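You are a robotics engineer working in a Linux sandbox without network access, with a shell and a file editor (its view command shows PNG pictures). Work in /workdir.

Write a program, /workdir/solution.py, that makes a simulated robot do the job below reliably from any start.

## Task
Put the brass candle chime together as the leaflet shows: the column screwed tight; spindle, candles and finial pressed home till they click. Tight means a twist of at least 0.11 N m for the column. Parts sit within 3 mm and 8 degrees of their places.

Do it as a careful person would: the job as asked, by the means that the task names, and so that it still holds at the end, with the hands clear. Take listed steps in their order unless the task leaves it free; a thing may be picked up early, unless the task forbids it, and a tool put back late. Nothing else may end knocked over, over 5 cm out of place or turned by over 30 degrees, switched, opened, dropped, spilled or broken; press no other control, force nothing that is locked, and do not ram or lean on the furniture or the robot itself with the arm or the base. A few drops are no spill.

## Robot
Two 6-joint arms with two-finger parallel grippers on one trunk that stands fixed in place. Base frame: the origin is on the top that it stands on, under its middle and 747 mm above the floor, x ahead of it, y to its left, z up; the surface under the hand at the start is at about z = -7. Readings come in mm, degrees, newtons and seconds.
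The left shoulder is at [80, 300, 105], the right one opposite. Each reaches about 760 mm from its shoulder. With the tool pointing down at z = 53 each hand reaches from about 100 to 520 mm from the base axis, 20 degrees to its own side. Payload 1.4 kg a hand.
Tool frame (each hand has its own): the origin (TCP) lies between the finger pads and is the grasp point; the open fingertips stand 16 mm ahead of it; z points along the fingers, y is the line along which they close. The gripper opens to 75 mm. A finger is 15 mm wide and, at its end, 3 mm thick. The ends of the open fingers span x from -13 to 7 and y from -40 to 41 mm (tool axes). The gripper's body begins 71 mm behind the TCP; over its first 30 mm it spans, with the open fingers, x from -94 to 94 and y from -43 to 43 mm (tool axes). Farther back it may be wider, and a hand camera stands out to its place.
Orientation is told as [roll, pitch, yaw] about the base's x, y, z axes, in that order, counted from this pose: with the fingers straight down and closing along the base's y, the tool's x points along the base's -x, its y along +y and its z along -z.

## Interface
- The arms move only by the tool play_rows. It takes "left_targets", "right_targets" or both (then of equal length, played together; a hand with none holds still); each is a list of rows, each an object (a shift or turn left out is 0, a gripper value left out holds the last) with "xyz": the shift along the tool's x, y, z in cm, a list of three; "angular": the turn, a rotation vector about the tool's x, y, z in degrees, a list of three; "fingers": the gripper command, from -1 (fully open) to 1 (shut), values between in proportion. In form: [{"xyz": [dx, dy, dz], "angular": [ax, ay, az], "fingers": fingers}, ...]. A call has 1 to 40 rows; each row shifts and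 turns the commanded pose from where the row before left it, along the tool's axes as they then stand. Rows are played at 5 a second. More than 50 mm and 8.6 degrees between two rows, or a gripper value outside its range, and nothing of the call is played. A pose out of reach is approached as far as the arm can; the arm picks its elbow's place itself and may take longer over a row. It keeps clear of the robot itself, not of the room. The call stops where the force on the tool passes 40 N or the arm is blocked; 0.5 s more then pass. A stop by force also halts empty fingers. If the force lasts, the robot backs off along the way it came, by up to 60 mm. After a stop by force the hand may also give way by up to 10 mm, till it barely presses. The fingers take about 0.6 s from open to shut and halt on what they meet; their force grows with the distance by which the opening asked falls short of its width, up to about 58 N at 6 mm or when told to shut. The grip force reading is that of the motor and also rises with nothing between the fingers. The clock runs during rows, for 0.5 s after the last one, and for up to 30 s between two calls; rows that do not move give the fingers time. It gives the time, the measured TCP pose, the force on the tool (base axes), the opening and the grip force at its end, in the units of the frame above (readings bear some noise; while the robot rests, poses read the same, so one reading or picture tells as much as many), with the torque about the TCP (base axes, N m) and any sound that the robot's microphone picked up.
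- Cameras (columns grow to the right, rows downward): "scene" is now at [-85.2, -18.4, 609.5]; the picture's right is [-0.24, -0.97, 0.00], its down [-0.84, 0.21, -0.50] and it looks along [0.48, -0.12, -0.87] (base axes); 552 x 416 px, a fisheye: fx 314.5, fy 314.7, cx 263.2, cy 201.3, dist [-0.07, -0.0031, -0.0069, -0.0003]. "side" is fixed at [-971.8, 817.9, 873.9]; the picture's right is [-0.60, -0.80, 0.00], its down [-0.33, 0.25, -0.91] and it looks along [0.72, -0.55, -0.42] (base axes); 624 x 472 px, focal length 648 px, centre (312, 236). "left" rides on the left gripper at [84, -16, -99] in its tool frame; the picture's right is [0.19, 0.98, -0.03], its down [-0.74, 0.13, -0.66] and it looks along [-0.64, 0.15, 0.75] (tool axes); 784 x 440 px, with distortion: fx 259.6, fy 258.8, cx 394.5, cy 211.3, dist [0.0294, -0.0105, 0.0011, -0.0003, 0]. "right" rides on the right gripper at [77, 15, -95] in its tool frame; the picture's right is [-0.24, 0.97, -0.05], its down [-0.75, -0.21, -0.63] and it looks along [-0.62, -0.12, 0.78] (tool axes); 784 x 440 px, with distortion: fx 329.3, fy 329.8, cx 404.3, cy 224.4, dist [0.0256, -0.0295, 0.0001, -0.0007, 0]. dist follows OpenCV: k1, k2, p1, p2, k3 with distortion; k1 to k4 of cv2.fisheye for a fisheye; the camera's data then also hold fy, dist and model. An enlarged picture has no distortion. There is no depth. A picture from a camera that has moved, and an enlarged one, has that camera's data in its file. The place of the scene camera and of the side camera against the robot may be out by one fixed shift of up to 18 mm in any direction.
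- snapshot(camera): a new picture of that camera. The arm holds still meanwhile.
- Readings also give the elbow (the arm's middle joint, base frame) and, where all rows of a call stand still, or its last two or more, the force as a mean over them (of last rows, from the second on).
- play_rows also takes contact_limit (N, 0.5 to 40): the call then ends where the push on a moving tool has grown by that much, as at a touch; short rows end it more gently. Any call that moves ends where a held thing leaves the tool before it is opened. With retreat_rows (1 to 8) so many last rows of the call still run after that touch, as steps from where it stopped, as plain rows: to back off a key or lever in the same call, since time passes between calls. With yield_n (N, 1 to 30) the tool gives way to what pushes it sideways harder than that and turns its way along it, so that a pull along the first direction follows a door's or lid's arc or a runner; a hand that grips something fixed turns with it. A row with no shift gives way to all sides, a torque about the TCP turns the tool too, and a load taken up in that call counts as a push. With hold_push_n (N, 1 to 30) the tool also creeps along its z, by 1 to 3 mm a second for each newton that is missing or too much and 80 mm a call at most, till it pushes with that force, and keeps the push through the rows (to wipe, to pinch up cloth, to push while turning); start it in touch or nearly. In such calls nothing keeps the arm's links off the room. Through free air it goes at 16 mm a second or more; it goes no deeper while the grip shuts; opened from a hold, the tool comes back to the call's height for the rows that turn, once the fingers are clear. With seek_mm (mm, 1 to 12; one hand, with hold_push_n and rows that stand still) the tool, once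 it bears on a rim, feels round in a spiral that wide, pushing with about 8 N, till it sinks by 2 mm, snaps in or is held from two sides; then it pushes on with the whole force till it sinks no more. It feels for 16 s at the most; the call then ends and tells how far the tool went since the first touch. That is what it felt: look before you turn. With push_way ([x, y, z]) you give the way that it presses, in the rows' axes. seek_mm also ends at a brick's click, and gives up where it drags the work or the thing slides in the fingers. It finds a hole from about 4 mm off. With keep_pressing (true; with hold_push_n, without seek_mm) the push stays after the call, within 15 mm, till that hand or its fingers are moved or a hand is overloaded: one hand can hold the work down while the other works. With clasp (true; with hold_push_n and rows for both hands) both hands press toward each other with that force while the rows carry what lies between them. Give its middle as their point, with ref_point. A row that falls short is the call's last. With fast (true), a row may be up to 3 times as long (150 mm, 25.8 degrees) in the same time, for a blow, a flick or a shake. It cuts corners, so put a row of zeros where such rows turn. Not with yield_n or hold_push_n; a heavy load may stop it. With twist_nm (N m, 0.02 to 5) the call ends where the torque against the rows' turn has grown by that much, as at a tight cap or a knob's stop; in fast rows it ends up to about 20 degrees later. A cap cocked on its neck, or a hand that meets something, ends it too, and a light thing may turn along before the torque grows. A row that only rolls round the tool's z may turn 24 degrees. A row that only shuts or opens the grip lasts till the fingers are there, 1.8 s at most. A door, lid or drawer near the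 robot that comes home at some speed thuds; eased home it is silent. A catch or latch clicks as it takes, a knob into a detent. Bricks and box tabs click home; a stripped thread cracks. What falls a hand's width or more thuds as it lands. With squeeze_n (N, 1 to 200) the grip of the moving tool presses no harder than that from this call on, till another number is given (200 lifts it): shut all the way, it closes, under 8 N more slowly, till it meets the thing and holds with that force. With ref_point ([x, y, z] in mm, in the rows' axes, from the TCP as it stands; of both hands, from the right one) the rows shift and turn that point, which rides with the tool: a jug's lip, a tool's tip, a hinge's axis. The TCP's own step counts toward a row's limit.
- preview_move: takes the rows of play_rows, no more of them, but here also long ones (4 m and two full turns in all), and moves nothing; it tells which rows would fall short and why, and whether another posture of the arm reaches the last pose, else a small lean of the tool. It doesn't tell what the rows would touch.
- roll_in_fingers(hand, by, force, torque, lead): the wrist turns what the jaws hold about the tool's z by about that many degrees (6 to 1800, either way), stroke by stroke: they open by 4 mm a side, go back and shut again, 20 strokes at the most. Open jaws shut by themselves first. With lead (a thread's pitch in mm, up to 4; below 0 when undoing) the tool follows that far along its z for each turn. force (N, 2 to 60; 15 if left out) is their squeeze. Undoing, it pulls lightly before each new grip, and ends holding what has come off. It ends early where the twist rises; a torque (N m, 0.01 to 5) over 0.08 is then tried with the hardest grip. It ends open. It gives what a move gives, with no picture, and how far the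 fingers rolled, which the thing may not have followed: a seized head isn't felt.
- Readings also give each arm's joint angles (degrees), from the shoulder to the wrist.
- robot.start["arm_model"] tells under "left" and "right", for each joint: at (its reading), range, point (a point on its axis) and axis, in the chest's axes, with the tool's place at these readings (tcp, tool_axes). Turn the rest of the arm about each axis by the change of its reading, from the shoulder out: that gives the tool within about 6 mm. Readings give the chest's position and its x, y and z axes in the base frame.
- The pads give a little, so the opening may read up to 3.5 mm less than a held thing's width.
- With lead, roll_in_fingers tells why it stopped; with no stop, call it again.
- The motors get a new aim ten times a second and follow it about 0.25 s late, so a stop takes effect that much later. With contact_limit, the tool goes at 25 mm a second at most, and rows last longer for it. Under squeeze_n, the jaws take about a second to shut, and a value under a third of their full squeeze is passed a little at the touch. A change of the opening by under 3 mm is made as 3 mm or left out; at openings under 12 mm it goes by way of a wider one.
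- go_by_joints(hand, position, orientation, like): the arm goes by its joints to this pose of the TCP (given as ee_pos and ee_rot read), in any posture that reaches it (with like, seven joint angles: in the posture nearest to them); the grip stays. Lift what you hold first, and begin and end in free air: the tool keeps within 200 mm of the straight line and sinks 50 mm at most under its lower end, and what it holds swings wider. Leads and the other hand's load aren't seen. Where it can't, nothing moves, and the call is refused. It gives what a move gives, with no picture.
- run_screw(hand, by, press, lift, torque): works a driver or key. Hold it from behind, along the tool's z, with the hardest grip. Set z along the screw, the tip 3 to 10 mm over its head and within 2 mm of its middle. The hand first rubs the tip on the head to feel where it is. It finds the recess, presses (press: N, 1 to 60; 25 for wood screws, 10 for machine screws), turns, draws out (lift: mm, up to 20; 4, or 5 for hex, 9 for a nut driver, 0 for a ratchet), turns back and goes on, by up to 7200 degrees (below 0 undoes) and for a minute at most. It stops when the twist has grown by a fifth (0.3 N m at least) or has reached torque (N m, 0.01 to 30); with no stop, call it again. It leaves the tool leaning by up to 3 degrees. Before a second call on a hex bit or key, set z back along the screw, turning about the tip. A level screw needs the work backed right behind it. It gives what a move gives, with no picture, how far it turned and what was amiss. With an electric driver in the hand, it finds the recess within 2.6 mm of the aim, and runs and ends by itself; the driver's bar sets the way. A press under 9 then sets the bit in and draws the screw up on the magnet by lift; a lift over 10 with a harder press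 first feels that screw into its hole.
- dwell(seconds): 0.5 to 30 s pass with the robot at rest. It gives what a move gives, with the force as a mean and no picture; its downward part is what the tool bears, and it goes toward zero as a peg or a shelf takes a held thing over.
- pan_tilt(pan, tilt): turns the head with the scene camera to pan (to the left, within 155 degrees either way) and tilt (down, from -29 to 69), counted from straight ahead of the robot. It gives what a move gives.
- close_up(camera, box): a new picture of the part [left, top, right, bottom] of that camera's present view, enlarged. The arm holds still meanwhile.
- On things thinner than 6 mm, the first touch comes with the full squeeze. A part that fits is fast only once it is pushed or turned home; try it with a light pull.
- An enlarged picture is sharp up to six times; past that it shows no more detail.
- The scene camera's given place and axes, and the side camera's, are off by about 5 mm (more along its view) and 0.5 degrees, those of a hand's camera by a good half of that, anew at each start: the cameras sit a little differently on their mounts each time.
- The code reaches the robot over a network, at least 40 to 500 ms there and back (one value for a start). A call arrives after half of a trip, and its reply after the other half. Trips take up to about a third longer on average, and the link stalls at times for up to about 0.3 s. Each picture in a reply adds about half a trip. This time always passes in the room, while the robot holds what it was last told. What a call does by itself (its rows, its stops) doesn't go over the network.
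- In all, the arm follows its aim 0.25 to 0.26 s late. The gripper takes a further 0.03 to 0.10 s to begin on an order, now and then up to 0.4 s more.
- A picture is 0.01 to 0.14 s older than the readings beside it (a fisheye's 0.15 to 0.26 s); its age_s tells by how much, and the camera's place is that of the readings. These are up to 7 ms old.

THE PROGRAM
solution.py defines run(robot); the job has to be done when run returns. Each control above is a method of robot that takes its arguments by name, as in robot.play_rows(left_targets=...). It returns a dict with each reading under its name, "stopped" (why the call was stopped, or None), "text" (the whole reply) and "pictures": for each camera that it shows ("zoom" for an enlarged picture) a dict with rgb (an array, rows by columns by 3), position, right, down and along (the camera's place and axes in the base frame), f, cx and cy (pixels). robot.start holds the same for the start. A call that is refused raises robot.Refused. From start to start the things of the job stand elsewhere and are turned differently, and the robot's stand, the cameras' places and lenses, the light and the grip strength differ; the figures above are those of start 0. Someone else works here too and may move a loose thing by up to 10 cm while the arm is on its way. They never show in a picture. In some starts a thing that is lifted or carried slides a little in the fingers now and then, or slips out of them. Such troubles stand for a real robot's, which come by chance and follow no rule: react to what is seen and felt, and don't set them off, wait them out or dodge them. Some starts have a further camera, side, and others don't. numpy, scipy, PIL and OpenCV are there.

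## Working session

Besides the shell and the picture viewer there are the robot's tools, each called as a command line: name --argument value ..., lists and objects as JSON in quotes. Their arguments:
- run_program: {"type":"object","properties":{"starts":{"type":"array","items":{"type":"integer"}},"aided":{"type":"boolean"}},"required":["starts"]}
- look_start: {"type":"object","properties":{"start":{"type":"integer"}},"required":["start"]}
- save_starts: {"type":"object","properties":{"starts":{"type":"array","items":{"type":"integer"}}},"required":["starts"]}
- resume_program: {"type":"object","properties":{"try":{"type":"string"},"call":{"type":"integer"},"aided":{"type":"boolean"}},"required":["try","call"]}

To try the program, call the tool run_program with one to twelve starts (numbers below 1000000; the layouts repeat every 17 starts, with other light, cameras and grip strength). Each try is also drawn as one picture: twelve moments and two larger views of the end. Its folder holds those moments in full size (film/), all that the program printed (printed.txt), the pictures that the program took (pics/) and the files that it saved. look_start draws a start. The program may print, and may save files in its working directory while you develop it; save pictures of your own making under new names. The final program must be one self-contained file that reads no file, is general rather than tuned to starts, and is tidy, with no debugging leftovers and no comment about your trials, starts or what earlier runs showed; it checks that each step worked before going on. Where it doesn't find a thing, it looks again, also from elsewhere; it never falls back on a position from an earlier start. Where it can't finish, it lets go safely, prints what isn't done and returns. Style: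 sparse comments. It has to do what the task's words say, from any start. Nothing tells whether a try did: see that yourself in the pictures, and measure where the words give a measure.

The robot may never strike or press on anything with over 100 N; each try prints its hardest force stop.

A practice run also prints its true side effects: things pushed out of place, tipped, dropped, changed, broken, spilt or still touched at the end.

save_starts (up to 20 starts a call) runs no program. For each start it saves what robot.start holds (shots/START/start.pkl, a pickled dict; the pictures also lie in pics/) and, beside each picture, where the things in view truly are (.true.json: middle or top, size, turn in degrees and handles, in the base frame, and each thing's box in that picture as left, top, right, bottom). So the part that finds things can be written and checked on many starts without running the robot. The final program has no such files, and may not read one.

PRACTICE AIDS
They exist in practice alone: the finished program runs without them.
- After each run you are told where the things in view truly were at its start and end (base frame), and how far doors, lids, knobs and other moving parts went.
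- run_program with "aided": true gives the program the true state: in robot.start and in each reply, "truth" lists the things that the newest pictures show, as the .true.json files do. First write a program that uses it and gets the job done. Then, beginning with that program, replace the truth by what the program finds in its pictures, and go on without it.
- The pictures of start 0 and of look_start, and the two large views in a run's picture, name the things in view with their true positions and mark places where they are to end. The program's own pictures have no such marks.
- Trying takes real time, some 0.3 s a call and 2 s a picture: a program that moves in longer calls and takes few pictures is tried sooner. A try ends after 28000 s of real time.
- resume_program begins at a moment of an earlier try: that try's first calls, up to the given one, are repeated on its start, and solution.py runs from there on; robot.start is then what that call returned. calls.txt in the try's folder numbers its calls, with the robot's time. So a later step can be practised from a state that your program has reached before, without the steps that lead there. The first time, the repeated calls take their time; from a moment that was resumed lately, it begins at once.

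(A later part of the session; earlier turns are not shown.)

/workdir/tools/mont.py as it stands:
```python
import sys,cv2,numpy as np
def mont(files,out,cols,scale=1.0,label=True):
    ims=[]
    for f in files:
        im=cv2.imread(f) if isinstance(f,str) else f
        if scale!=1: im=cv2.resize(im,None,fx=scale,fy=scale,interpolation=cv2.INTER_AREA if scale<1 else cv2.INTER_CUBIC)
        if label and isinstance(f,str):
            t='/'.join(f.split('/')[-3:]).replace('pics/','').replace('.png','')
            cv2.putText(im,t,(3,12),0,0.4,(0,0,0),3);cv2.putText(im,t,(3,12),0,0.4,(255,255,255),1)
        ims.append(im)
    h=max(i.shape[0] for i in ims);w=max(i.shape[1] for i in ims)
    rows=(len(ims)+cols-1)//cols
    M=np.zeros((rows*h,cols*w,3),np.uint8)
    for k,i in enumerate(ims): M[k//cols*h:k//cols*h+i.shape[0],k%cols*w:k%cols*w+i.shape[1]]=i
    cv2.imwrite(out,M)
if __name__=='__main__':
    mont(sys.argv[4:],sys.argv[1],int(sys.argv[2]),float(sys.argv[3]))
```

```bash
cd /workdir && grep -n '#' solution.py | grep -v -- '-----' | cut -c1-150; grep -n 'print(\|open(\|truth\|import os\|pickle' solution.py | cut -c1-140; awk 'length>120' solution.py | wc -l; python3 -m pyflakes solution.py 2>&1 | head; grep -n -i '"""' solution.py | grep -i 'start\|trial\|run \|earlier\|tried' | cut -c1-160
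```

```text
285:    period: float = 0       # turn about the axis after which it looks the same; 0 if round
286:    rests: tuple = (0,)     # tilts in which it may lie, the likeliest first
287:    rocks: float = 0        # tilt from which it surely rights itself
288:    mouth: float = 0        # height at which it meets its mate
289:    bands: tuple = ()       # where to grip it for fitting
290:    handles: tuple = ()     # where else to grip it for moving
291:    weight: float = 0.2     # newtons
372:    meet: float             # where it first touches its mate
395:STIFFNESS = np.array([80, 80, 80, 10, 10, 10]) * RAD     # N m for each degree that a joint lags
421:GUARDED = Shape(blocks=TRUNK_BLOCKS + [     # what the robot keeps its hands out of, going by their readings
760:        # Neighbouring edge points err together, so a whole outline counts as 25 points at most.
832:LEVERS = np.array([7, 6.5, 5.5, 4, 3, 2.4])     # mm that the hand's parts go for a degree of each joint
934:        # The errors largely cancel in the position at which the hand starts.
1510:                # An unlikely miss loosens the belief rather than bending it, and has to fit the better.
1539:            # It can stand only in its holder on the board.
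1767:        # A second pass starts near the answer, where the filter's linear model holds.
1783:UNSURE = 100                # the cost of a move after which a part still cannot be fitted at once
1789:    hold: np.ndarray        # the tool's pose in the part's frame
1790:    part: np.ndarray        # that frame, as it stood when the grasp was chosen
1792:    spare: float = SPARE    # how much wider than the part the fingers open
1793:    slant: float = 0        # between the fingers and the part's axis
1796:    deeper: float = 0       # how far the fingers feel their way on before they shut
1873:        # Fingers that reach past the part leave it a little over the table; a plan keeps a margin for that.
2333:PATIENCE = 16               # tries for each part
2279:            print(f'The {body.kind.name} goes no deeper, but no click was heard.')
2452:            print(f'The {body.kind.name} was not seen in its place at the end.')
2461:        print('Setback:', setback)
2482:        print('The hands are not clear.')
2483:    print('Not fitted: ' + ', '.join(left) if left else 'The chime is put together.')
0
python3.13: No module named pyflakes
836:    """A step went wrong and may be tried again."""
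1230:        """Postures that lead from start to goal by clear, straight steps of the joints; None if there are none."""
2243:        """Lines the part up just over its mate and gets it started there."""
```

run_program --starts '[120,121,122,123,124,125,126,127]'

```text
start 120: the program ran to its end; ended at 1385 s after 763 calls; force stops 0; side effects: none; picture: runs/052_start120/film.png
truly, at the start (base frame, mm): chime base middle [361.0, -18.0, 46.0], turned -86.0 degrees; boat carousel middle [267.0, -390.0, 41.0], turned -135.0 degrees; fan wheel middle [432.0, -341.0, 16.0], turned 146.0 degrees; bell middle [426.0, 124.0, 11.0], turned -119.0 degrees; bell middle [201.0, 75.0, 11.0], turned -108.0 degrees; column middle [398.0, -125.0, 8.0], turned 120.0 degrees; spindle middle [445.0, -197.0, 61.0], turned -78.0 degrees; finial middle [216.0, -188.0, 5.0], turned -85.0 degrees; chime candle middle [195.0, 251.0, 46.0], turned 95.0 degrees; chime candle middle [288.0, 236.0, 46.0], turned 76.0 degrees; chime candle middle [212.0, 151.0, 46.0], turned 57.0 degrees; chime candle middle [282.0, 146.0, 46.0], turned 57.0 degrees; brass parts board middle [388.0, -291.0, 8.0], turned -78.0 degrees; candle board middle [285.0, 191.0, 8.0], turned -94.0 degrees; leaflet middle [593.0, 34.0, 128.0], turned -78.0 degrees; yellow napkin middle [187.0, 595.0, 11.0], its own corners [[64.0, 616.0, 0.0], [117.0, 538.0, -4.0], [261.0, 511.0, -2.0], [207.0, 658.0, 0.0]], 33% lying open
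truly, at the end (base frame, mm): chime base middle [360.0, -19.0, 46.0], turned -87.0 degrees; boat carousel middle [359.0, -19.0, 111.0], turned -146.0 degrees; fan wheel middle [359.0, -19.0, 163.0], turned -124.0 degrees; bell middle [357.0, 35.0, 82.0], turned 40.0 degrees; bell middle [362.0, -73.0, 82.0], turned -130.0 degrees; column middle [360.0, -19.0, 50.0], turned -79.0 degrees; spindle middle [360.0, -19.0, 132.0], turned -76.0 degrees; finial middle [360.0, -19.0, 195.0], turned -171.0 degrees; chime candle middle [313.0, 23.0, 50.0], turned -98.0 degrees; chime candle middle [406.0, -61.0, 50.0], turned 119.0 degrees; chime candle middle [318.0, -65.0, 50.0], turned 30.0 degrees; chime candle middle [401.0, 27.0, 50.0], turned -90.0 degrees; yellow napkin middle [187.0, 595.0, 11.0], its own corners [[64.0, 616.0, 0.0], [117.0, 538.0, -4.0], [261.0, 511.0, -2.0], [207.0, 658.0, 0.0]], 33% lying open; orange t-shirt middle [353.0, -713.0, 31.0], its own corners (two of the hem, then the upper outer ends) [[310.0, -727.0, -2.0], [351.0, -726.0, -3.0], [413.0, -774.0, -3.0], [312.0, -617.0, -3.0]], the middle of its top edge [402.0, -688.0, 2.0], 20% lying open
The chime is put together.

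start 121: the program ran to its end; ended at 1331 s after 774 calls; force stops 0; side effects: none; picture: runs/052_start121/film.png
truly, at the start (base frame, mm): chime base middle [313.0, -23.0, 42.0], turned 82.0 degrees; boat carousel middle [232.0, -382.0, 40.0], turned 168.0 degrees; fan wheel middle [341.0, -381.0, 12.0], turned -70.0 degrees; bell middle [132.0, 189.0, 7.0], turned -130.0 degrees; bell middle [410.0, 352.0, 7.0], turned -18.0 degrees; column middle [385.0, -132.0, 4.0], turned 1.0 degrees; spindle middle [386.0, -241.0, 57.0], turned -95.0 degrees; finial middle [354.0, -220.0, 9.0], turned -170.0 degrees; chime candle middle [228.0, 205.0, 42.0], turned 101.0 degrees; chime candle middle [297.0, 237.0, 42.0], turned -116.0 degrees; chime candle middle [238.0, 139.0, 42.0], turned 1.0 degrees; chime candle middle [308.0, 148.0, 42.0], turned 31.0 degrees; brass parts board middle [304.0, -314.0, 4.0], turned -95.0 degrees; candle board middle [302.0, 193.0, 4.0], turned -83.0 degrees; leaflet middle [557.0, -7.0, 125.0], turned -89.0 degrees; yellow napkin middle [274.0, 610.0, 8.0], its own corners [[158.0, 653.0, -4.0], [195.0, 567.0, -8.0], [333.0, 515.0, -5.0], [305.0, 669.0, -4.0]], 33% lying open
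truly, at the end (base frame, mm): chime base middle [313.0, -23.0, 42.0], turned 82.0 degrees; boat carousel middle [313.0, -23.0, 107.0], turned 8.0 degrees; fan wheel middle [313.0, -23.0, 159.0], turned -19.0 degrees; bell middle [305.0, -76.0, 78.0], turned -178.0 degrees; bell middle [321.0, 31.0, 78.0], turned -90.0 degrees; column middle [313.0, -23.0, 47.0], turned 158.0 degrees; spindle middle [313.0, -23.0, 128.0], turned -59.0 degrees; finial middle [313.0, -23.0, 191.0], turned -166.0 degrees; chime candle middle [363.0, 14.0, 47.0], turned -85.0 degrees; chime candle middle [350.0, -73.0, 47.0], turned -61.0 degrees; chime candle middle [263.0, -60.0, 47.0], turned 18.0 degrees; chime candle middle [276.0, 27.0, 47.0], turned 170.0 degrees; orange t-shirt middle [206.0, -706.0, 27.0], its own corners (two of the hem, then the upper outer ends) [[161.0, -713.0, -5.0], [202.0, -718.0, -7.0], [254.0, -776.0, -7.0], [183.0, -604.0, -7.0]], the middle of its top edge [259.0, -690.0, -1.0], 20% lying open; yellow napkin middle [274.0, 610.0, 8.0], its own corners [[158.0, 653.0, -4.0], [195.0, 567.0, -8.0], [333.0, 515.0, -5.0], [305.0, 669.0, -4.0]], 33% lying open; brass parts board middle [304.0, -314.0, 4.0], turned -95.0 degrees
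The chime is put together.

start 122: the program ran to its end; ended at 1819 s after 857 calls; force stops 0; side effects: none; picture: runs/052_start122/film.png
truly, at the start (base frame, mm): chime base middle [372.0, -75.0, 43.0], turned 165.0 degrees; boat carousel middle [156.0, -402.0, 41.0], turned 162.0 degrees; fan wheel middle [297.0, -419.0, 13.0], turned 76.0 degrees; bell middle [258.0, 237.0, 16.0], turned 44.0 degrees; bell middle [234.0, 51.0, 8.0], turned -56.0 degrees; column middle [152.0, -236.0, 6.0], turned -133.0 degrees; spindle middle [368.0, -294.0, 58.0], turned -113.0 degrees; finial middle [155.0, -130.0, 2.0], turned -166.0 degrees; chime candle middle [292.0, 231.0, 43.0], turned 150.0 degrees; chime candle middle [362.0, 234.0, 43.0], turned 157.0 degrees; chime candle middle [297.0, 141.0, 43.0], turned -48.0 degrees; chime candle middle [367.0, 144.0, 43.0], turned -58.0 degrees; candle board middle [364.0, 189.0, 5.0], turned -87.0 degrees; brass parts board middle [268.0, -338.0, 5.0], turned -113.0 degrees; leaflet middle [589.0, -124.0, 125.0], turned -98.0 degrees; yellow napkin middle [437.0, 573.0, 8.0], its own corners [[331.0, 638.0, -3.0], [351.0, 546.0, -7.0], [476.0, 468.0, -5.0], [479.0, 624.0, -3.0]], 33% lying open
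truly, at the end (base frame, mm): chime base middle [372.0, -76.0, 43.0], turned 165.0 degrees; boat carousel middle [371.0, -76.0, 108.0], turned -69.0 degrees; fan wheel middle [372.0, -76.0, 160.0], turned -150.0 degrees; bell middle [424.0, -90.0, 79.0], turned 90.0 degrees; bell middle [320.0, -62.0, 79.0], turned 135.0 degrees; column middle [372.0, -76.0, 47.0], turned -37.0 degrees; spindle middle [372.0, -76.0, 129.0], turned 145.0 degrees; finial middle [372.0, -76.0, 192.0], turned 160.0 degrees; chime candle middle [318.0, -107.0, 47.0], turned 46.0 degrees; chime candle middle [341.0, -22.0, 47.0], turned 132.0 degrees; chime candle middle [403.0, -130.0, 47.0], turned 16.0 degrees; chime candle middle [426.0, -45.0, 47.0], turned 163.0 degrees; orange t-shirt middle [110.0, -704.0, 28.0], its own corners (two of the hem, then the upper outer ends) [[64.0, -701.0, -5.0], [103.0, -715.0, -6.0], [143.0, -782.0, -6.0], [107.0, -600.0, -6.0]], the middle of its top edge [165.0, -699.0, -1.0], 20% lying open; yellow napkin middle [437.0, 573.0, 8.0], its own corners [[331.0, 638.0, -3.0], [351.0, 546.0, -7.0], [476.0, 468.0, -5.0], [479.0, 624.0, -3.0]], 33% lying open; brass parts board middle [267.0, -338.0, 5.0], turned -113.0 degrees
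Setback: the right arm stopped in row 6 (right hand): the held thing left the tool; the commanded pose is now the measured one
Setback: the right arm stopped in row 11 (right hand): the held thing left the tool; the commanded pose is now the measured one
Setback: the spindle did not come up properly
Setback: no clear way for the left arm
The chime is put together.

start 123: the program ran to its end; ended at 1417 s after 738 calls; force stops 0; side effects: none; picture: runs/052_start123/film.png
truly, at the start (base frame, mm): chime base middle [274.0, -140.0, 46.0], turned -100.0 degrees; boat carousel middle [73.0, -450.0, 36.0], turned -76.0 degrees; fan wheel middle [276.0, -460.0, 16.0], turned -170.0 degrees; bell middle [272.0, 176.0, 11.0], turned -17.0 degrees; bell middle [384.0, -16.0, 19.0], turned 172.0 degrees; column middle [263.0, -310.0, 16.0], turned 8.0 degrees; spindle middle [355.0, -344.0, 61.0], turned -109.0 degrees; finial middle [179.0, -339.0, 14.0], turned 67.0 degrees; chime candle middle [286.0, 103.0, 47.0], turned -40.0 degrees; chime candle middle [365.0, 65.0, 47.0], turned -87.0 degrees; chime candle middle [267.0, -11.0, 47.0], turned -73.0 degrees; chime candle middle [331.0, -1.0, 47.0], turned -67.0 degrees; leaflet middle [555.0, -246.0, 129.0], turned -103.0 degrees; yellow napkin middle [449.0, 455.0, 12.0], its own corners [[348.0, 528.0, 0.0], [361.0, 435.0, -3.0], [478.0, 347.0, -1.0], [494.0, 502.0, 1.0]], 33% lying open; brass parts board middle [258.0, -395.0, 8.0], turned -109.0 degrees; candle board middle [342.0, 42.0, 8.0], turned -104.0 degrees
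truly, at the end (base frame, mm): chime base middle [273.0, -140.0, 46.0], turned -100.0 degrees; boat carousel middle [273.0, -140.0, 112.0], turned -35.0 degrees; fan wheel middle [273.0, -140.0, 164.0], turned -121.0 degrees; bell middle [283.0, -87.0, 82.0], turned -22.0 degrees; bell middle [264.0, -193.0, 82.0], turned 156.0 degrees; column middle [273.0, -140.0, 51.0], turned 155.0 degrees; spindle middle [273.0, -140.0, 133.0], turned -62.0 degrees; finial middle [273.0, -140.0, 196.0], turned -73.0 degrees; chime candle middle [222.0, -175.0, 51.0], turned -79.0 degrees; chime candle middle [237.0, -89.0, 51.0], turned 20.0 degrees; chime candle middle [324.0, -104.0, 51.0], turned 176.0 degrees; chime candle middle [308.0, -191.0, 51.0], turned -165.0 degrees; orange t-shirt middle [18.0, -791.0, 31.0], its own corners (two of the hem, then the upper outer ends) [[-28.0, -785.0, -1.0], [10.0, -801.0, -3.0], [44.0, -872.0, -3.0], [23.0, -687.0, -3.0]], the middle of its top edge [73.0, -790.0, 3.0], 20% lying open; brass parts board middle [258.0, -395.0, 8.0], turned -109.0 degrees; yellow napkin middle [449.0, 455.0, 12.0], its own corners [[348.0, 528.0, 0.0], [361.0, 435.0, -3.0], [478.0, 347.0, -1.0], [494.0, 502.0, 1.0]], 33% lying open
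The chime is put together.

start 124: the program ran to its end; ended at 1308 s after 727 calls; force stops 0; side effects: none; picture: runs/052_start124/film.png
truly, at the start (base frame, mm): chime base middle [348.0, -27.0, 48.0], turned 144.0 degrees; boat carousel middle [159.0, -386.0, 41.0], turned 29.0 degrees; fan wheel middle [343.0, -382.0, 18.0], turned 66.0 degrees; bell middle [204.0, 231.0, 13.0], turned -142.0 degrees; bell middle [527.0, 304.0, 13.0], turned -2.0 degrees; column middle [229.0, -158.0, 11.0], turned 95.0 degrees; spindle middle [366.0, -241.0, 63.0], turned -94.0 degrees; finial middle [134.0, -257.0, 8.0], turned 168.0 degrees; chime candle middle [297.0, 233.0, 49.0], turned -37.0 degrees; chime candle middle [377.0, 207.0, 49.0], turned 27.0 degrees; chime candle middle [296.0, 103.0, 49.0], turned 49.0 degrees; chime candle middle [367.0, 117.0, 49.0], turned 29.0 degrees; brass parts board middle [286.0, -316.0, 10.0], turned -94.0 degrees; candle board middle [372.0, 162.0, 10.0], turned -96.0 degrees; leaflet middle [581.0, -70.0, 131.0], turned -99.0 degrees; yellow napkin middle [389.0, 595.0, 14.0], its own corners [[280.0, 653.0, 2.0], [305.0, 563.0, -1.0], [434.0, 493.0, 1.0], [428.0, 649.0, 3.0]], 33% lying open
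truly, at the end (base frame, mm): chime base middle [348.0, -27.0, 48.0], turned 144.0 degrees; boat carousel middle [348.0, -27.0, 114.0], turned 149.0 degrees; fan wheel middle [348.0, -27.0, 166.0], turned 103.0 degrees; bell middle [391.0, -59.0, 84.0], turned -119.0 degrees; bell middle [305.0, 5.0, 84.0], turned 37.0 degrees; column middle [348.0, -27.0, 53.0], turned -12.0 degrees; spindle middle [348.0, -27.0, 135.0], turned -9.0 degrees; finial middle [348.0, -27.0, 198.0], turned -78.0 degrees; chime candle middle [339.0, 34.0, 53.0], turned -25.0 degrees; chime candle middle [357.0, -89.0, 53.0], turned -9.0 degrees; chime candle middle [286.0, -36.0, 53.0], turned -18.0 degrees; chime candle middle [409.0, -18.0, 53.0], turned 38.0 degrees; orange t-shirt middle [142.0, -699.0, 33.0], its own corners (two of the hem, then the upper outer ends) [[96.0, -700.0, 1.0], [136.0, -711.0, -1.0], [180.0, -776.0, -1.0], [133.0, -596.0, -1.0]], the middle of its top edge [197.0, -691.0, 5.0], 20% lying open; yellow napkin middle [389.0, 595.0, 14.0], its own corners [[280.0, 653.0, 2.0], [305.0, 563.0, -1.0], [434.0, 493.0, 1.0], [428.0, 649.0, 3.0]], 33% lying open; brass parts board middle [286.0, -316.0, 10.0], turned -94.0 degrees
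Setback: the bell is not where it was
Setback: no clear way for the right arm
The chime is put together.

start 125: the program ran to its end; ended at 1300 s after 792 calls; force stops 0; side effects: none; picture: runs/052_start125/film.png
truly, at the start (base frame, mm): chime base middle [343.0, 39.0, 41.0], turned -85.0 degrees; boat carousel middle [168.0, -93.0, 31.0], turned 157.0 degrees; fan wheel middle [420.0, -307.0, 11.0], turned 98.0 degrees; bell middle [214.0, 386.0, 6.0], turned -151.0 degrees; bell middle [381.0, 146.0, 12.0], turned 27.0 degrees; column middle [455.0, -86.0, 3.0], turned -140.0 degrees; spindle middle [423.0, -184.0, 56.0], turned -77.0 degrees; finial middle [289.0, -294.0, 8.0], turned 101.0 degrees; chime candle middle [248.0, 278.0, 42.0], turned -94.0 degrees; chime candle middle [311.0, 263.0, 42.0], turned 35.0 degrees; chime candle middle [256.0, 188.0, 42.0], turned 143.0 degrees; chime candle middle [311.0, 183.0, 42.0], turned -148.0 degrees; brass parts board middle [368.0, -279.0, 3.0], turned -77.0 degrees; candle board middle [322.0, 240.0, 3.0], turned -85.0 degrees; leaflet middle [564.0, 81.0, 124.0], turned -84.0 degrees; yellow napkin middle [281.0, 656.0, 7.0], its own corners [[163.0, 693.0, -5.0], [204.0, 608.0, -8.0], [344.0, 563.0, -6.0], [309.0, 715.0, -5.0]], 33% lying open
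truly, at the end (base frame, mm): chime base middle [270.0, -24.0, 41.0], turned -84.0 degrees; boat carousel middle [270.0, -24.0, 106.0], turned 101.0 degrees; fan wheel middle [270.0, -24.0, 158.0], turned 153.0 degrees; bell middle [265.0, 30.0, 77.0], turned -171.0 degrees; bell middle [276.0, -78.0, 77.0], turned 44.0 degrees; column middle [270.0, -24.0, 46.0], turned -101.0 degrees; spindle middle [270.0, -24.0, 127.0], turned 179.0 degrees; finial middle [270.0, -24.0, 191.0], turned -118.0 degrees; chime candle middle [231.0, -72.0, 46.0], turned 92.0 degrees; chime candle middle [222.0, 15.0, 46.0], turned -150.0 degrees; chime candle middle [319.0, -63.0, 46.0], turned 165.0 degrees; chime candle middle [310.0, 24.0, 46.0], turned -168.0 degrees; orange t-shirt middle [275.0, -662.0, 26.0], its own corners (two of the hem, then the upper outer ends) [[230.0, -671.0, -6.0], [271.0, -675.0, -8.0], [327.0, -730.0, -8.0], [247.0, -562.0, -8.0]], the middle of its top edge [327.0, -644.0, -2.0], 20% lying open; yellow napkin middle [281.0, 656.0, 7.0], its own corners [[163.0, 693.0, -5.0], [204.0, 608.0, -8.0], [344.0, 563.0, -6.0], [309.0, 715.0, -5.0]], 33% lying open
Setback: the left camera could not be tied to the base
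Setback: the fan wheel is not home yet
The chime is put together.

start 126: the program ran to its end; ended at 1675 s after 841 calls; force stops 0; side effects: none; picture: runs/052_start126/film.png
truly, at the start (base frame, mm): chime base middle [226.0, -95.0, 48.0], turned 70.0 degrees; boat carousel middle [178.0, -472.0, 46.0], turned 70.0 degrees; fan wheel middle [312.0, -436.0, 18.0], turned -25.0 degrees; bell middle [119.0, 82.0, 13.0], turned -171.0 degrees; bell middle [364.0, -185.0, 13.0], turned -152.0 degrees; column middle [356.0, -278.0, 16.0], turned 4.0 degrees; spindle middle [318.0, -302.0, 63.0], turned -90.0 degrees; finial middle [83.0, -452.0, 7.0], turned -167.0 degrees; chime candle middle [227.0, 134.0, 48.0], turned 153.0 degrees; chime candle middle [285.0, 162.0, 48.0], turned 168.0 degrees; chime candle middle [201.0, 61.0, 48.0], turned 63.0 degrees; chime candle middle [282.0, 71.0, 48.0], turned -16.0 degrees; leaflet middle [521.0, -144.0, 130.0], turned -93.0 degrees; brass parts board middle [242.0, -381.0, 10.0], turned -90.0 degrees; candle board middle [275.0, 100.0, 10.0], turned -95.0 degrees; yellow napkin middle [294.0, 532.0, 13.0], its own corners [[182.0, 586.0, 2.0], [211.0, 496.0, -2.0], [342.0, 431.0, 1.0], [330.0, 586.0, 2.0]], 33% lying open
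truly, at the end (base frame, mm): chime base middle [226.0, -94.0, 48.0], turned 70.0 degrees; boat carousel middle [226.0, -94.0, 113.0], turned -110.0 degrees; fan wheel middle [226.0, -95.0, 165.0], turned 44.0 degrees; bell middle [208.0, -145.0, 84.0], turned -31.0 degrees; bell middle [244.0, -43.0, 84.0], turned -61.0 degrees; column middle [226.0, -94.0, 52.0], turned 125.0 degrees; spindle middle [226.0, -94.0, 134.0], turned -50.0 degrees; finial middle [226.0, -94.0, 197.0], turned -58.0 degrees; chime candle middle [170.0, -121.0, 52.0], turned 145.0 degrees; chime candle middle [199.0, -38.0, 52.0], turned -26.0 degrees; chime candle middle [253.0, -150.0, 52.0], turned -100.0 degrees; chime candle middle [282.0, -68.0, 52.0], turned -76.0 degrees; orange t-shirt middle [92.0, -771.0, 33.0], its own corners (two of the hem, then the upper outer ends) [[46.0, -773.0, 1.0], [86.0, -782.0, -1.0], [132.0, -846.0, -1.0], [79.0, -667.0, -1.0]], the middle of its top edge [146.0, -760.0, 4.0], 20% lying open; yellow napkin middle [294.0, 532.0, 13.0], its own corners [[182.0, 586.0, 2.0], [211.0, 496.0, -2.0], [342.0, 431.0, 1.0], [330.0, 586.0, 2.0]], 33% lying open; brass parts board middle [242.0, -381.0, 10.0], turned -90.0 degrees
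Setback: the spindle does not go in
Setback: the finial is not where it was
The chime is put together.

start 127: the program ran to its end; ended at 1538 s after 818 calls; force stops 0; side effects: none; picture: runs/052_start127/film.png
truly, at the start (base frame, mm): chime base middle [312.0, -86.0, 47.0], turned -9.0 degrees; boat carousel middle [250.0, -390.0, 45.0], turned 146.0 degrees; fan wheel middle [406.0, -424.0, 17.0], turned 121.0 degrees; bell middle [461.0, 162.0, 20.0], turned -170.0 degrees; bell middle [405.0, 50.0, 20.0], turned -104.0 degrees; column middle [302.0, -238.0, 13.0], turned -139.0 degrees; spindle middle [399.0, -289.0, 62.0], turned -85.0 degrees; finial middle [255.0, -285.0, 15.0], turned -120.0 degrees; chime candle middle [317.0, 184.0, 48.0], turned -156.0 degrees; chime candle middle [352.0, 189.0, 48.0], turned -49.0 degrees; chime candle middle [273.0, 102.0, 48.0], turned -13.0 degrees; chime candle middle [342.0, 86.0, 48.0], turned -76.0 degrees; brass parts board middle [333.0, -374.0, 9.0], turned -84.0 degrees; candle board middle [352.0, 130.0, 9.0], turned -103.0 degrees; leaflet middle [601.0, -135.0, 130.0], turned -91.0 degrees; yellow napkin middle [347.0, 528.0, 13.0], its own corners [[232.0, 576.0, 1.0], [266.0, 488.0, -2.0], [401.0, 431.0, 0.0], [380.0, 585.0, 1.0]], 33% lying open
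truly, at the end (base frame, mm): chime base middle [312.0, -85.0, 47.0], turned -9.0 degrees; boat carousel middle [312.0, -85.0, 112.0], turned 167.0 degrees; fan wheel middle [312.0, -86.0, 164.0], turned -134.0 degrees; bell middle [259.0, -76.0, 83.0], turned -82.0 degrees; bell middle [365.0, -93.0, 83.0], turned -110.0 degrees; column middle [312.0, -85.0, 52.0], turned 38.0 degrees; spindle middle [312.0, -85.0, 133.0], turned -90.0 degrees; finial middle [312.0, -85.0, 197.0], turned 140.0 degrees; chime candle middle [262.0, -122.0, 52.0], turned 159.0 degrees; chime candle middle [362.0, -48.0, 52.0], turned -80.0 degrees; chime candle middle [275.0, -35.0, 52.0], turned 76.0 degrees; chime candle middle [349.0, -135.0, 52.0], turned 37.0 degrees; orange t-shirt middle [225.0, -784.0, 32.0], its own corners (two of the hem, then the upper outer ends) [[179.0, -789.0, 0.0], [220.0, -796.0, -2.0], [270.0, -856.0, -2.0], [206.0, -682.0, -2.0]], the middle of its top edge [278.0, -770.0, 4.0], 20% lying open; yellow napkin middle [347.0, 528.0, 13.0], its own corners [[232.0, 576.0, 1.0], [266.0, 488.0, -2.0], [401.0, 431.0, 0.0], [380.0, 585.0, 1.0]], 33% lying open; brass parts board middle [333.0, -374.0, 9.0], turned -84.0 degrees
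Setback: the right arm stopped in row 8 (right hand): the arm was blocked (hand on something outside); the commanded pose is now the measured one
Setback: the finial was not seen at its place
The chime is put together.
```

```bash
cd /workdir && cmp solution.py v/build_051.py && cmp solution.py runs/052_start127/solution.py && echo same; grep -n -i "block\|left the tool\|stopped" runs/052_start12[27]/calls.txt | cut -c1-200; sed -n 1,60p runs/052_start125/calls.txt | awk '{printf "%s:%s:%s ",$1,$2,substr($4,1,4)}'; ls runs/052_start125/film runs/052_start127/film
```

```text
same
1:1.3:pan_ 2:1.4:snap 3:7.2:play 4:13.0:play 5:13.0:clos 6:13.1:clos 7:13.2:clos 8:13.3:clos 9:14.9:clos 10:24.6:clos 11:25.8:clos 12:27.8:clos 13:28.6:clos 14:29.4:clos 15:30.1:clos 16:30.7:clos 17:31.9:clos 18:32.7:clos 19:33.6:clos 20:34.4:clos 21:39.2:play 22:39.3:clos 23:39.4:clos 24:48.2:play 25:50.6:play 26:50.6:clos 27:59.4:play 28:62.9:play 29:63.0:clos 30:69.7:play 31:69.8:clos 32:74.7:play 33:74.8:clos 34:80.8:play 35:80.8:clos 36:81.0:clos 37:81.4:clos 38:81.5:clos 39:81.6:clos 40:81.7:clos 41:82.5:clos 42:87.8:play 43:87.8:clos 44:87.9:clos 45:96.7:play 46:99.5:play 47:99.5:clos 48:108.0:play 49:108.1:clos 50:116.2:play 51:116.2:clos 52:121.6:play 53:121.6:clos 54:125.5:play 55:125.6:clos 56:133.5:play 57:133.6:clos 58:138.1:play 59:138.2:clos 60:138.3:clos runs/052_start125/film:
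00_0s.png
01_39s.png
02_88s.png
03_147s.png
04_218s.png
05_309s.png
06_425s.png
07_592s.png
08_812s.png
09_952s.png
10_1119s.png
11_1300s.png

runs/052_start127/film:
00_0s.png
01_39s.png
02_104s.png
03_162s.png
04_233s.png
05_325s.png
06_520s.png
07_726s.png
08_905s.png
09_1060s.png
10_1317s.png
11_1538s.png
```

View /workdir/runs/052_start125/film.png

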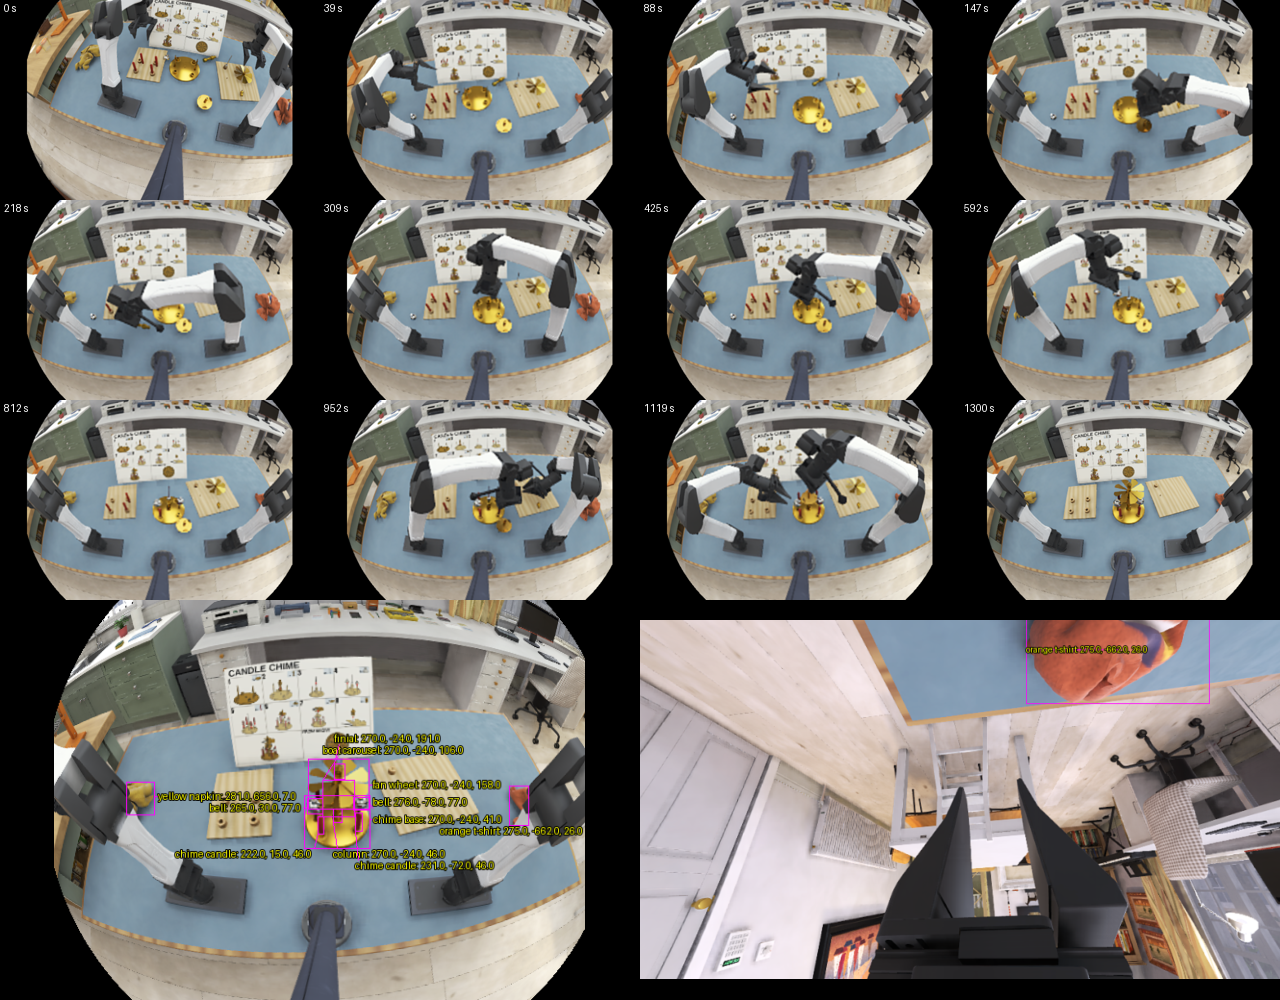

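View /workdir/runs/052_start127/film.png

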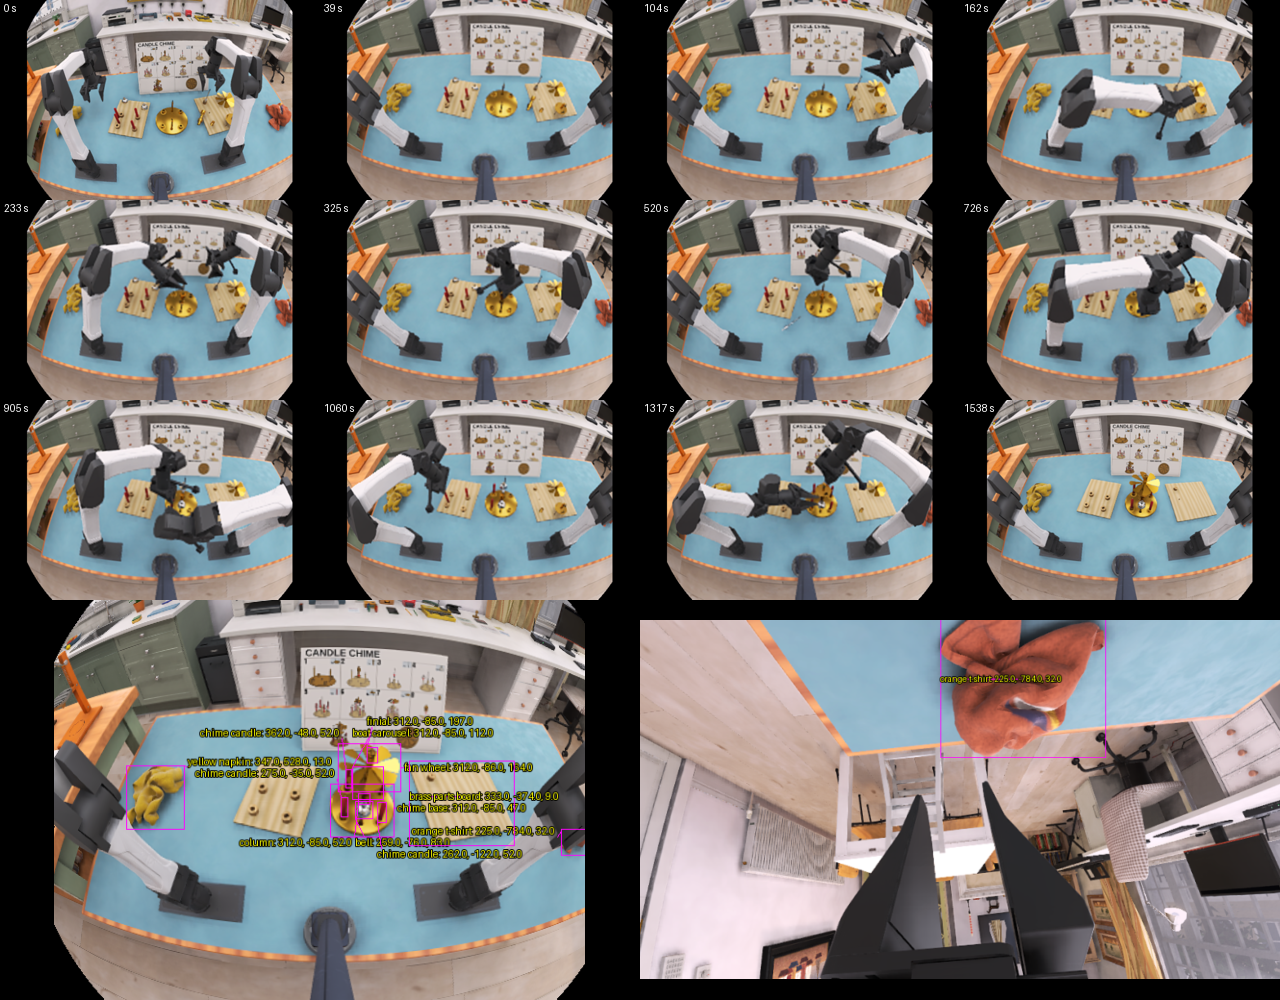

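```bash
cd /workdir && grep -n go_by runs/05[12]_*/calls.txt; n=$(grep go_by runs/052_start127/calls.txt | head -1 | cut -d' ' -f1); awk -v n=$n '$1>n-25 && $1<n+22 {printf "%s:%s:%s ",$1,$2,substr($4,1,4)}' runs/052_start127/calls.txt; python3 tools/mont.py v/m.jpg 5 0.4 $(ls runs/052_start127/pics/*zoom.png | awk -F/ -v n=$n '{k=substr($4,1,3)+0; if (k>=n-22 && k<=n+20) print}' | head -25); python3 tools/mont.py v/a.png 4 0.4 runs/052_start125/pics/0{23,26,29,31,33,35,36,37}_zoom.png
```

```text
runs/052_start122/calls.txt:69:69 189.3 s go_by_joints
runs/052_start122/calls.txt:279:279 559.6 s go_by_joints
runs/052_start127/calls.txt:326:326 606.4 s go_by_joints
302:566.1:play 303:569.3:play 304:572.5:play 305:572.7:clos 306:573.1:clos 307:573.5:clos 308:577.2:play 309:577.5:clos 310:577.9:clos 311:578.2:clos 312:581.9:play 313:582.2:clos 314:582.6:clos 315:583.0:clos 316:585.8:play 317:587.5:play 318:590.0:play 319:592.3:play 320:594.6:play 321:597.0:play 322:599.4:play 323:601.7:play 324:604.2:play 325:605.4:play 326:606.4:go_b 327:607.7:play 328:609.5:play 329:619.0:play 330:620.3:play 331:621.5:play 332:630.5:play 333:633.7:play 334:633.9:clos 335:634.3:clos 336:638.5:play 337:638.8:clos 338:640.7:play 339:641.9:play 340:642.2:clos 341:643.7:play 342:645.1:play 343:647.5:play 344:649.9:play 345:652.3:play 346:654.5:play 347:655.6:play [ WARN:0@0.020] global loadsave.cpp:275 findDecoder imread_('runs/052_start125/pics/026_zoom.png'): can't open/read file: check file path/integrity
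Traceback (most recent call last):
  File "/workdir/tools/mont.py", line 17, in <module>
    mont(sys.argv[4:],sys.argv[1],int(sys.argv[2]),float(sys.argv[3]))
    ~~~~^^^^^^^^^^^^^^^^^^^^^^^^^^^^^^^^^^^^^^^^^^^^^^^^^^^^^^^^^^^^^^
  File "/workdir/tools/mont.py", line 6, in mont
    if scale!=1: im=cv2.resize(im,None,fx=scale,fy=scale,interpolation=cv2.INTER_AREA if scale<1 else cv2.INTER_CUBIC)
                    ~~~~~~~~~~^^^^^^^^^^^^^^^^^^^^^^^^^^^^^^^^^^^^^^^^^^^^^^^^^^^^^^^^^^^^^^^^^^^^^^^^^^^^^^^^^^^^^^^^
cv2.error: OpenCV(4.12.0) /io/opencv/modules/imgproc/src/resize.cpp:4208: error: (-215:Assertion failed) !ssize.empty() in function 'resize'
```

View /workdir/v/m.jpg

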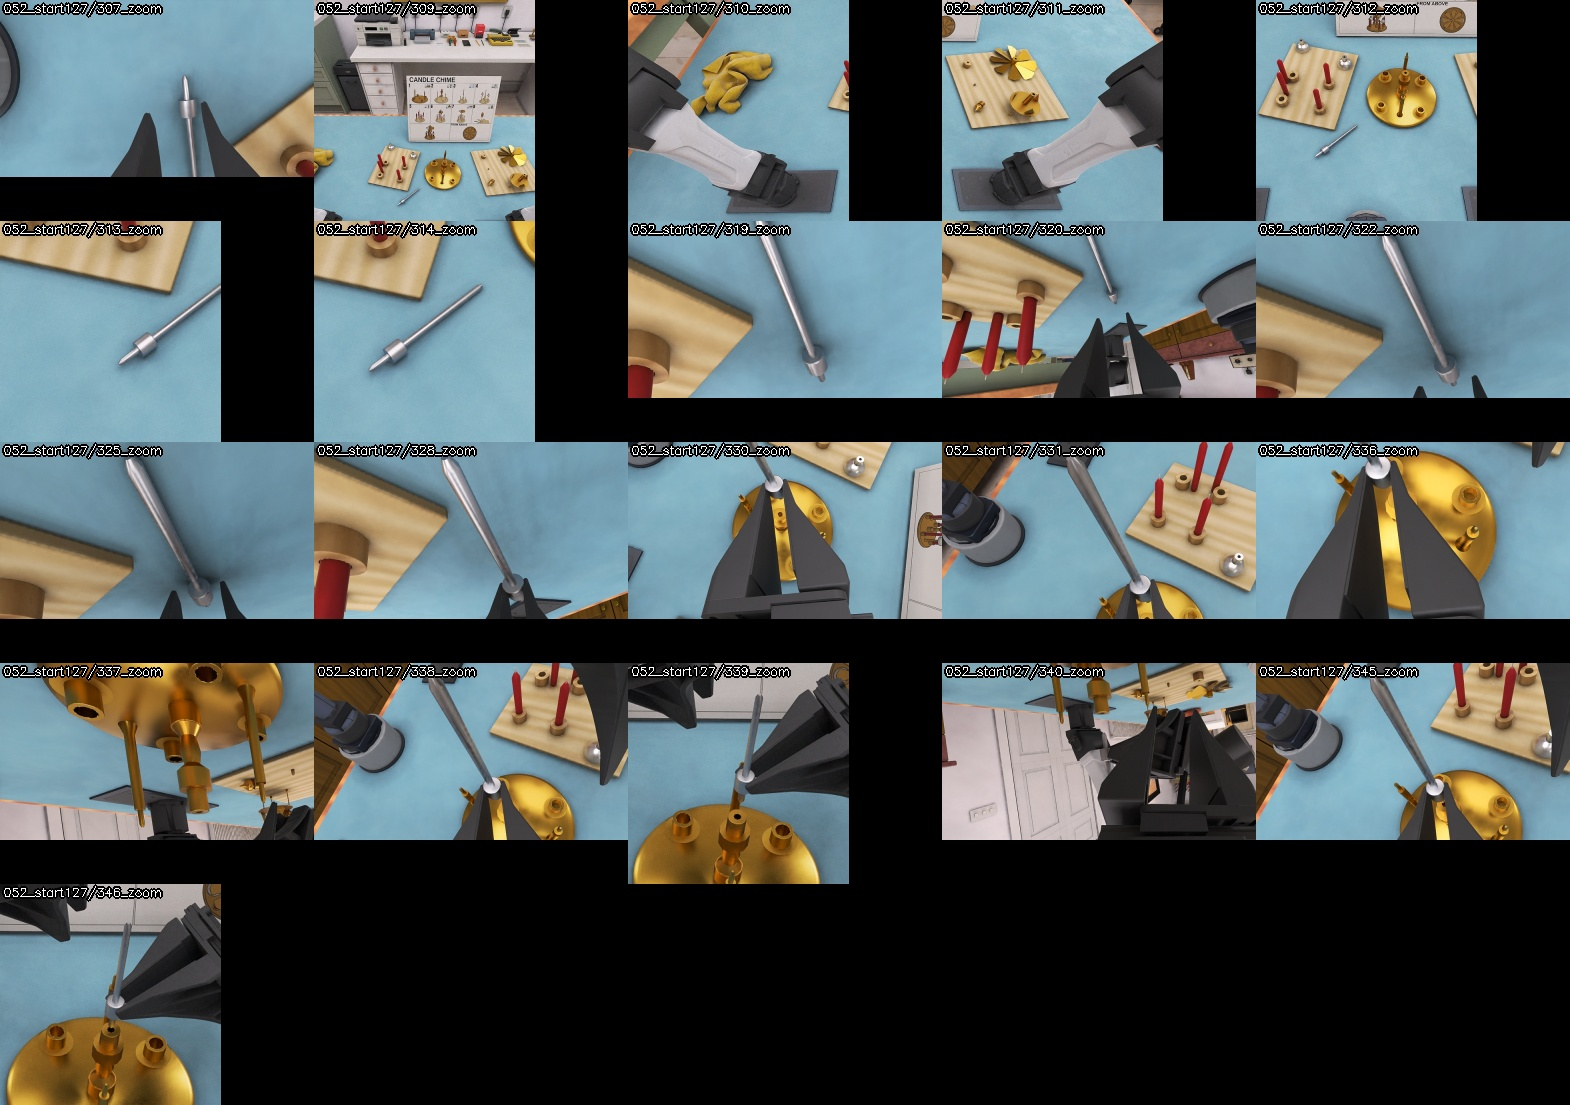

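View /workdir/v/a.png

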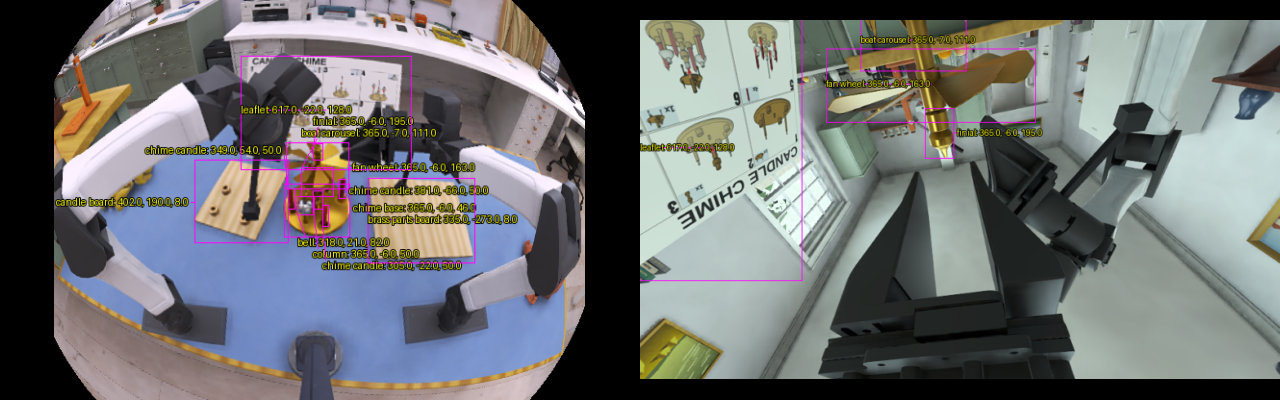

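```bash
cd /workdir && python3 tools/mont.py v/m127.jpg 5 0.4 $(ls runs/052_start127/pics/*zoom.png | awk -F/ '{k=substr($4,1,3)+0; if (k>=358 && k<=400) print}' | head -15); python3 tools/mont.py v/m125.jpg 5 0.4 $(ls runs/052_start125/pics/*zoom.png | awk -F/ '{k=substr($4,1,3)+0; if (k>=22 && k<=42) print}' | head -10); python3 tools/mont.py v/mend.jpg 8 0.36 $(for d in runs/05[12]_*; do ls $d/pics/*zoom.png | sort -V | tail -1; done); cat runs/05[12]_*/printed.txt | sed 's/row [0-9]*//' | cut -c1-100 | sort | uniq -c | sort -rn
```

```text
     16 The chime is put together.
      2 Setback: the spindle did not come up properly
      2 Setback: the right arm stopped in  (right hand): the held thing left the tool; the commanded pose is
      2 Setback: the bell is not where it was
      1 Setback: the spindle does not go in
      1 Setback: the right arm stopped in  (right hand): the arm was blocked (hand on something outside); th
      1 Setback: the left camera could not be tied to the base
      1 Setback: the finial was not seen at its place
      1 Setback: the finial is not where it was
      1 Setback: the fan wheel is not home yet
      1 Setback: the column is not where it was
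      1 Setback: the carousel is not where it was
      1 Setback: no clear way for the right arm
      1 Setback: no clear way for the left arm
```

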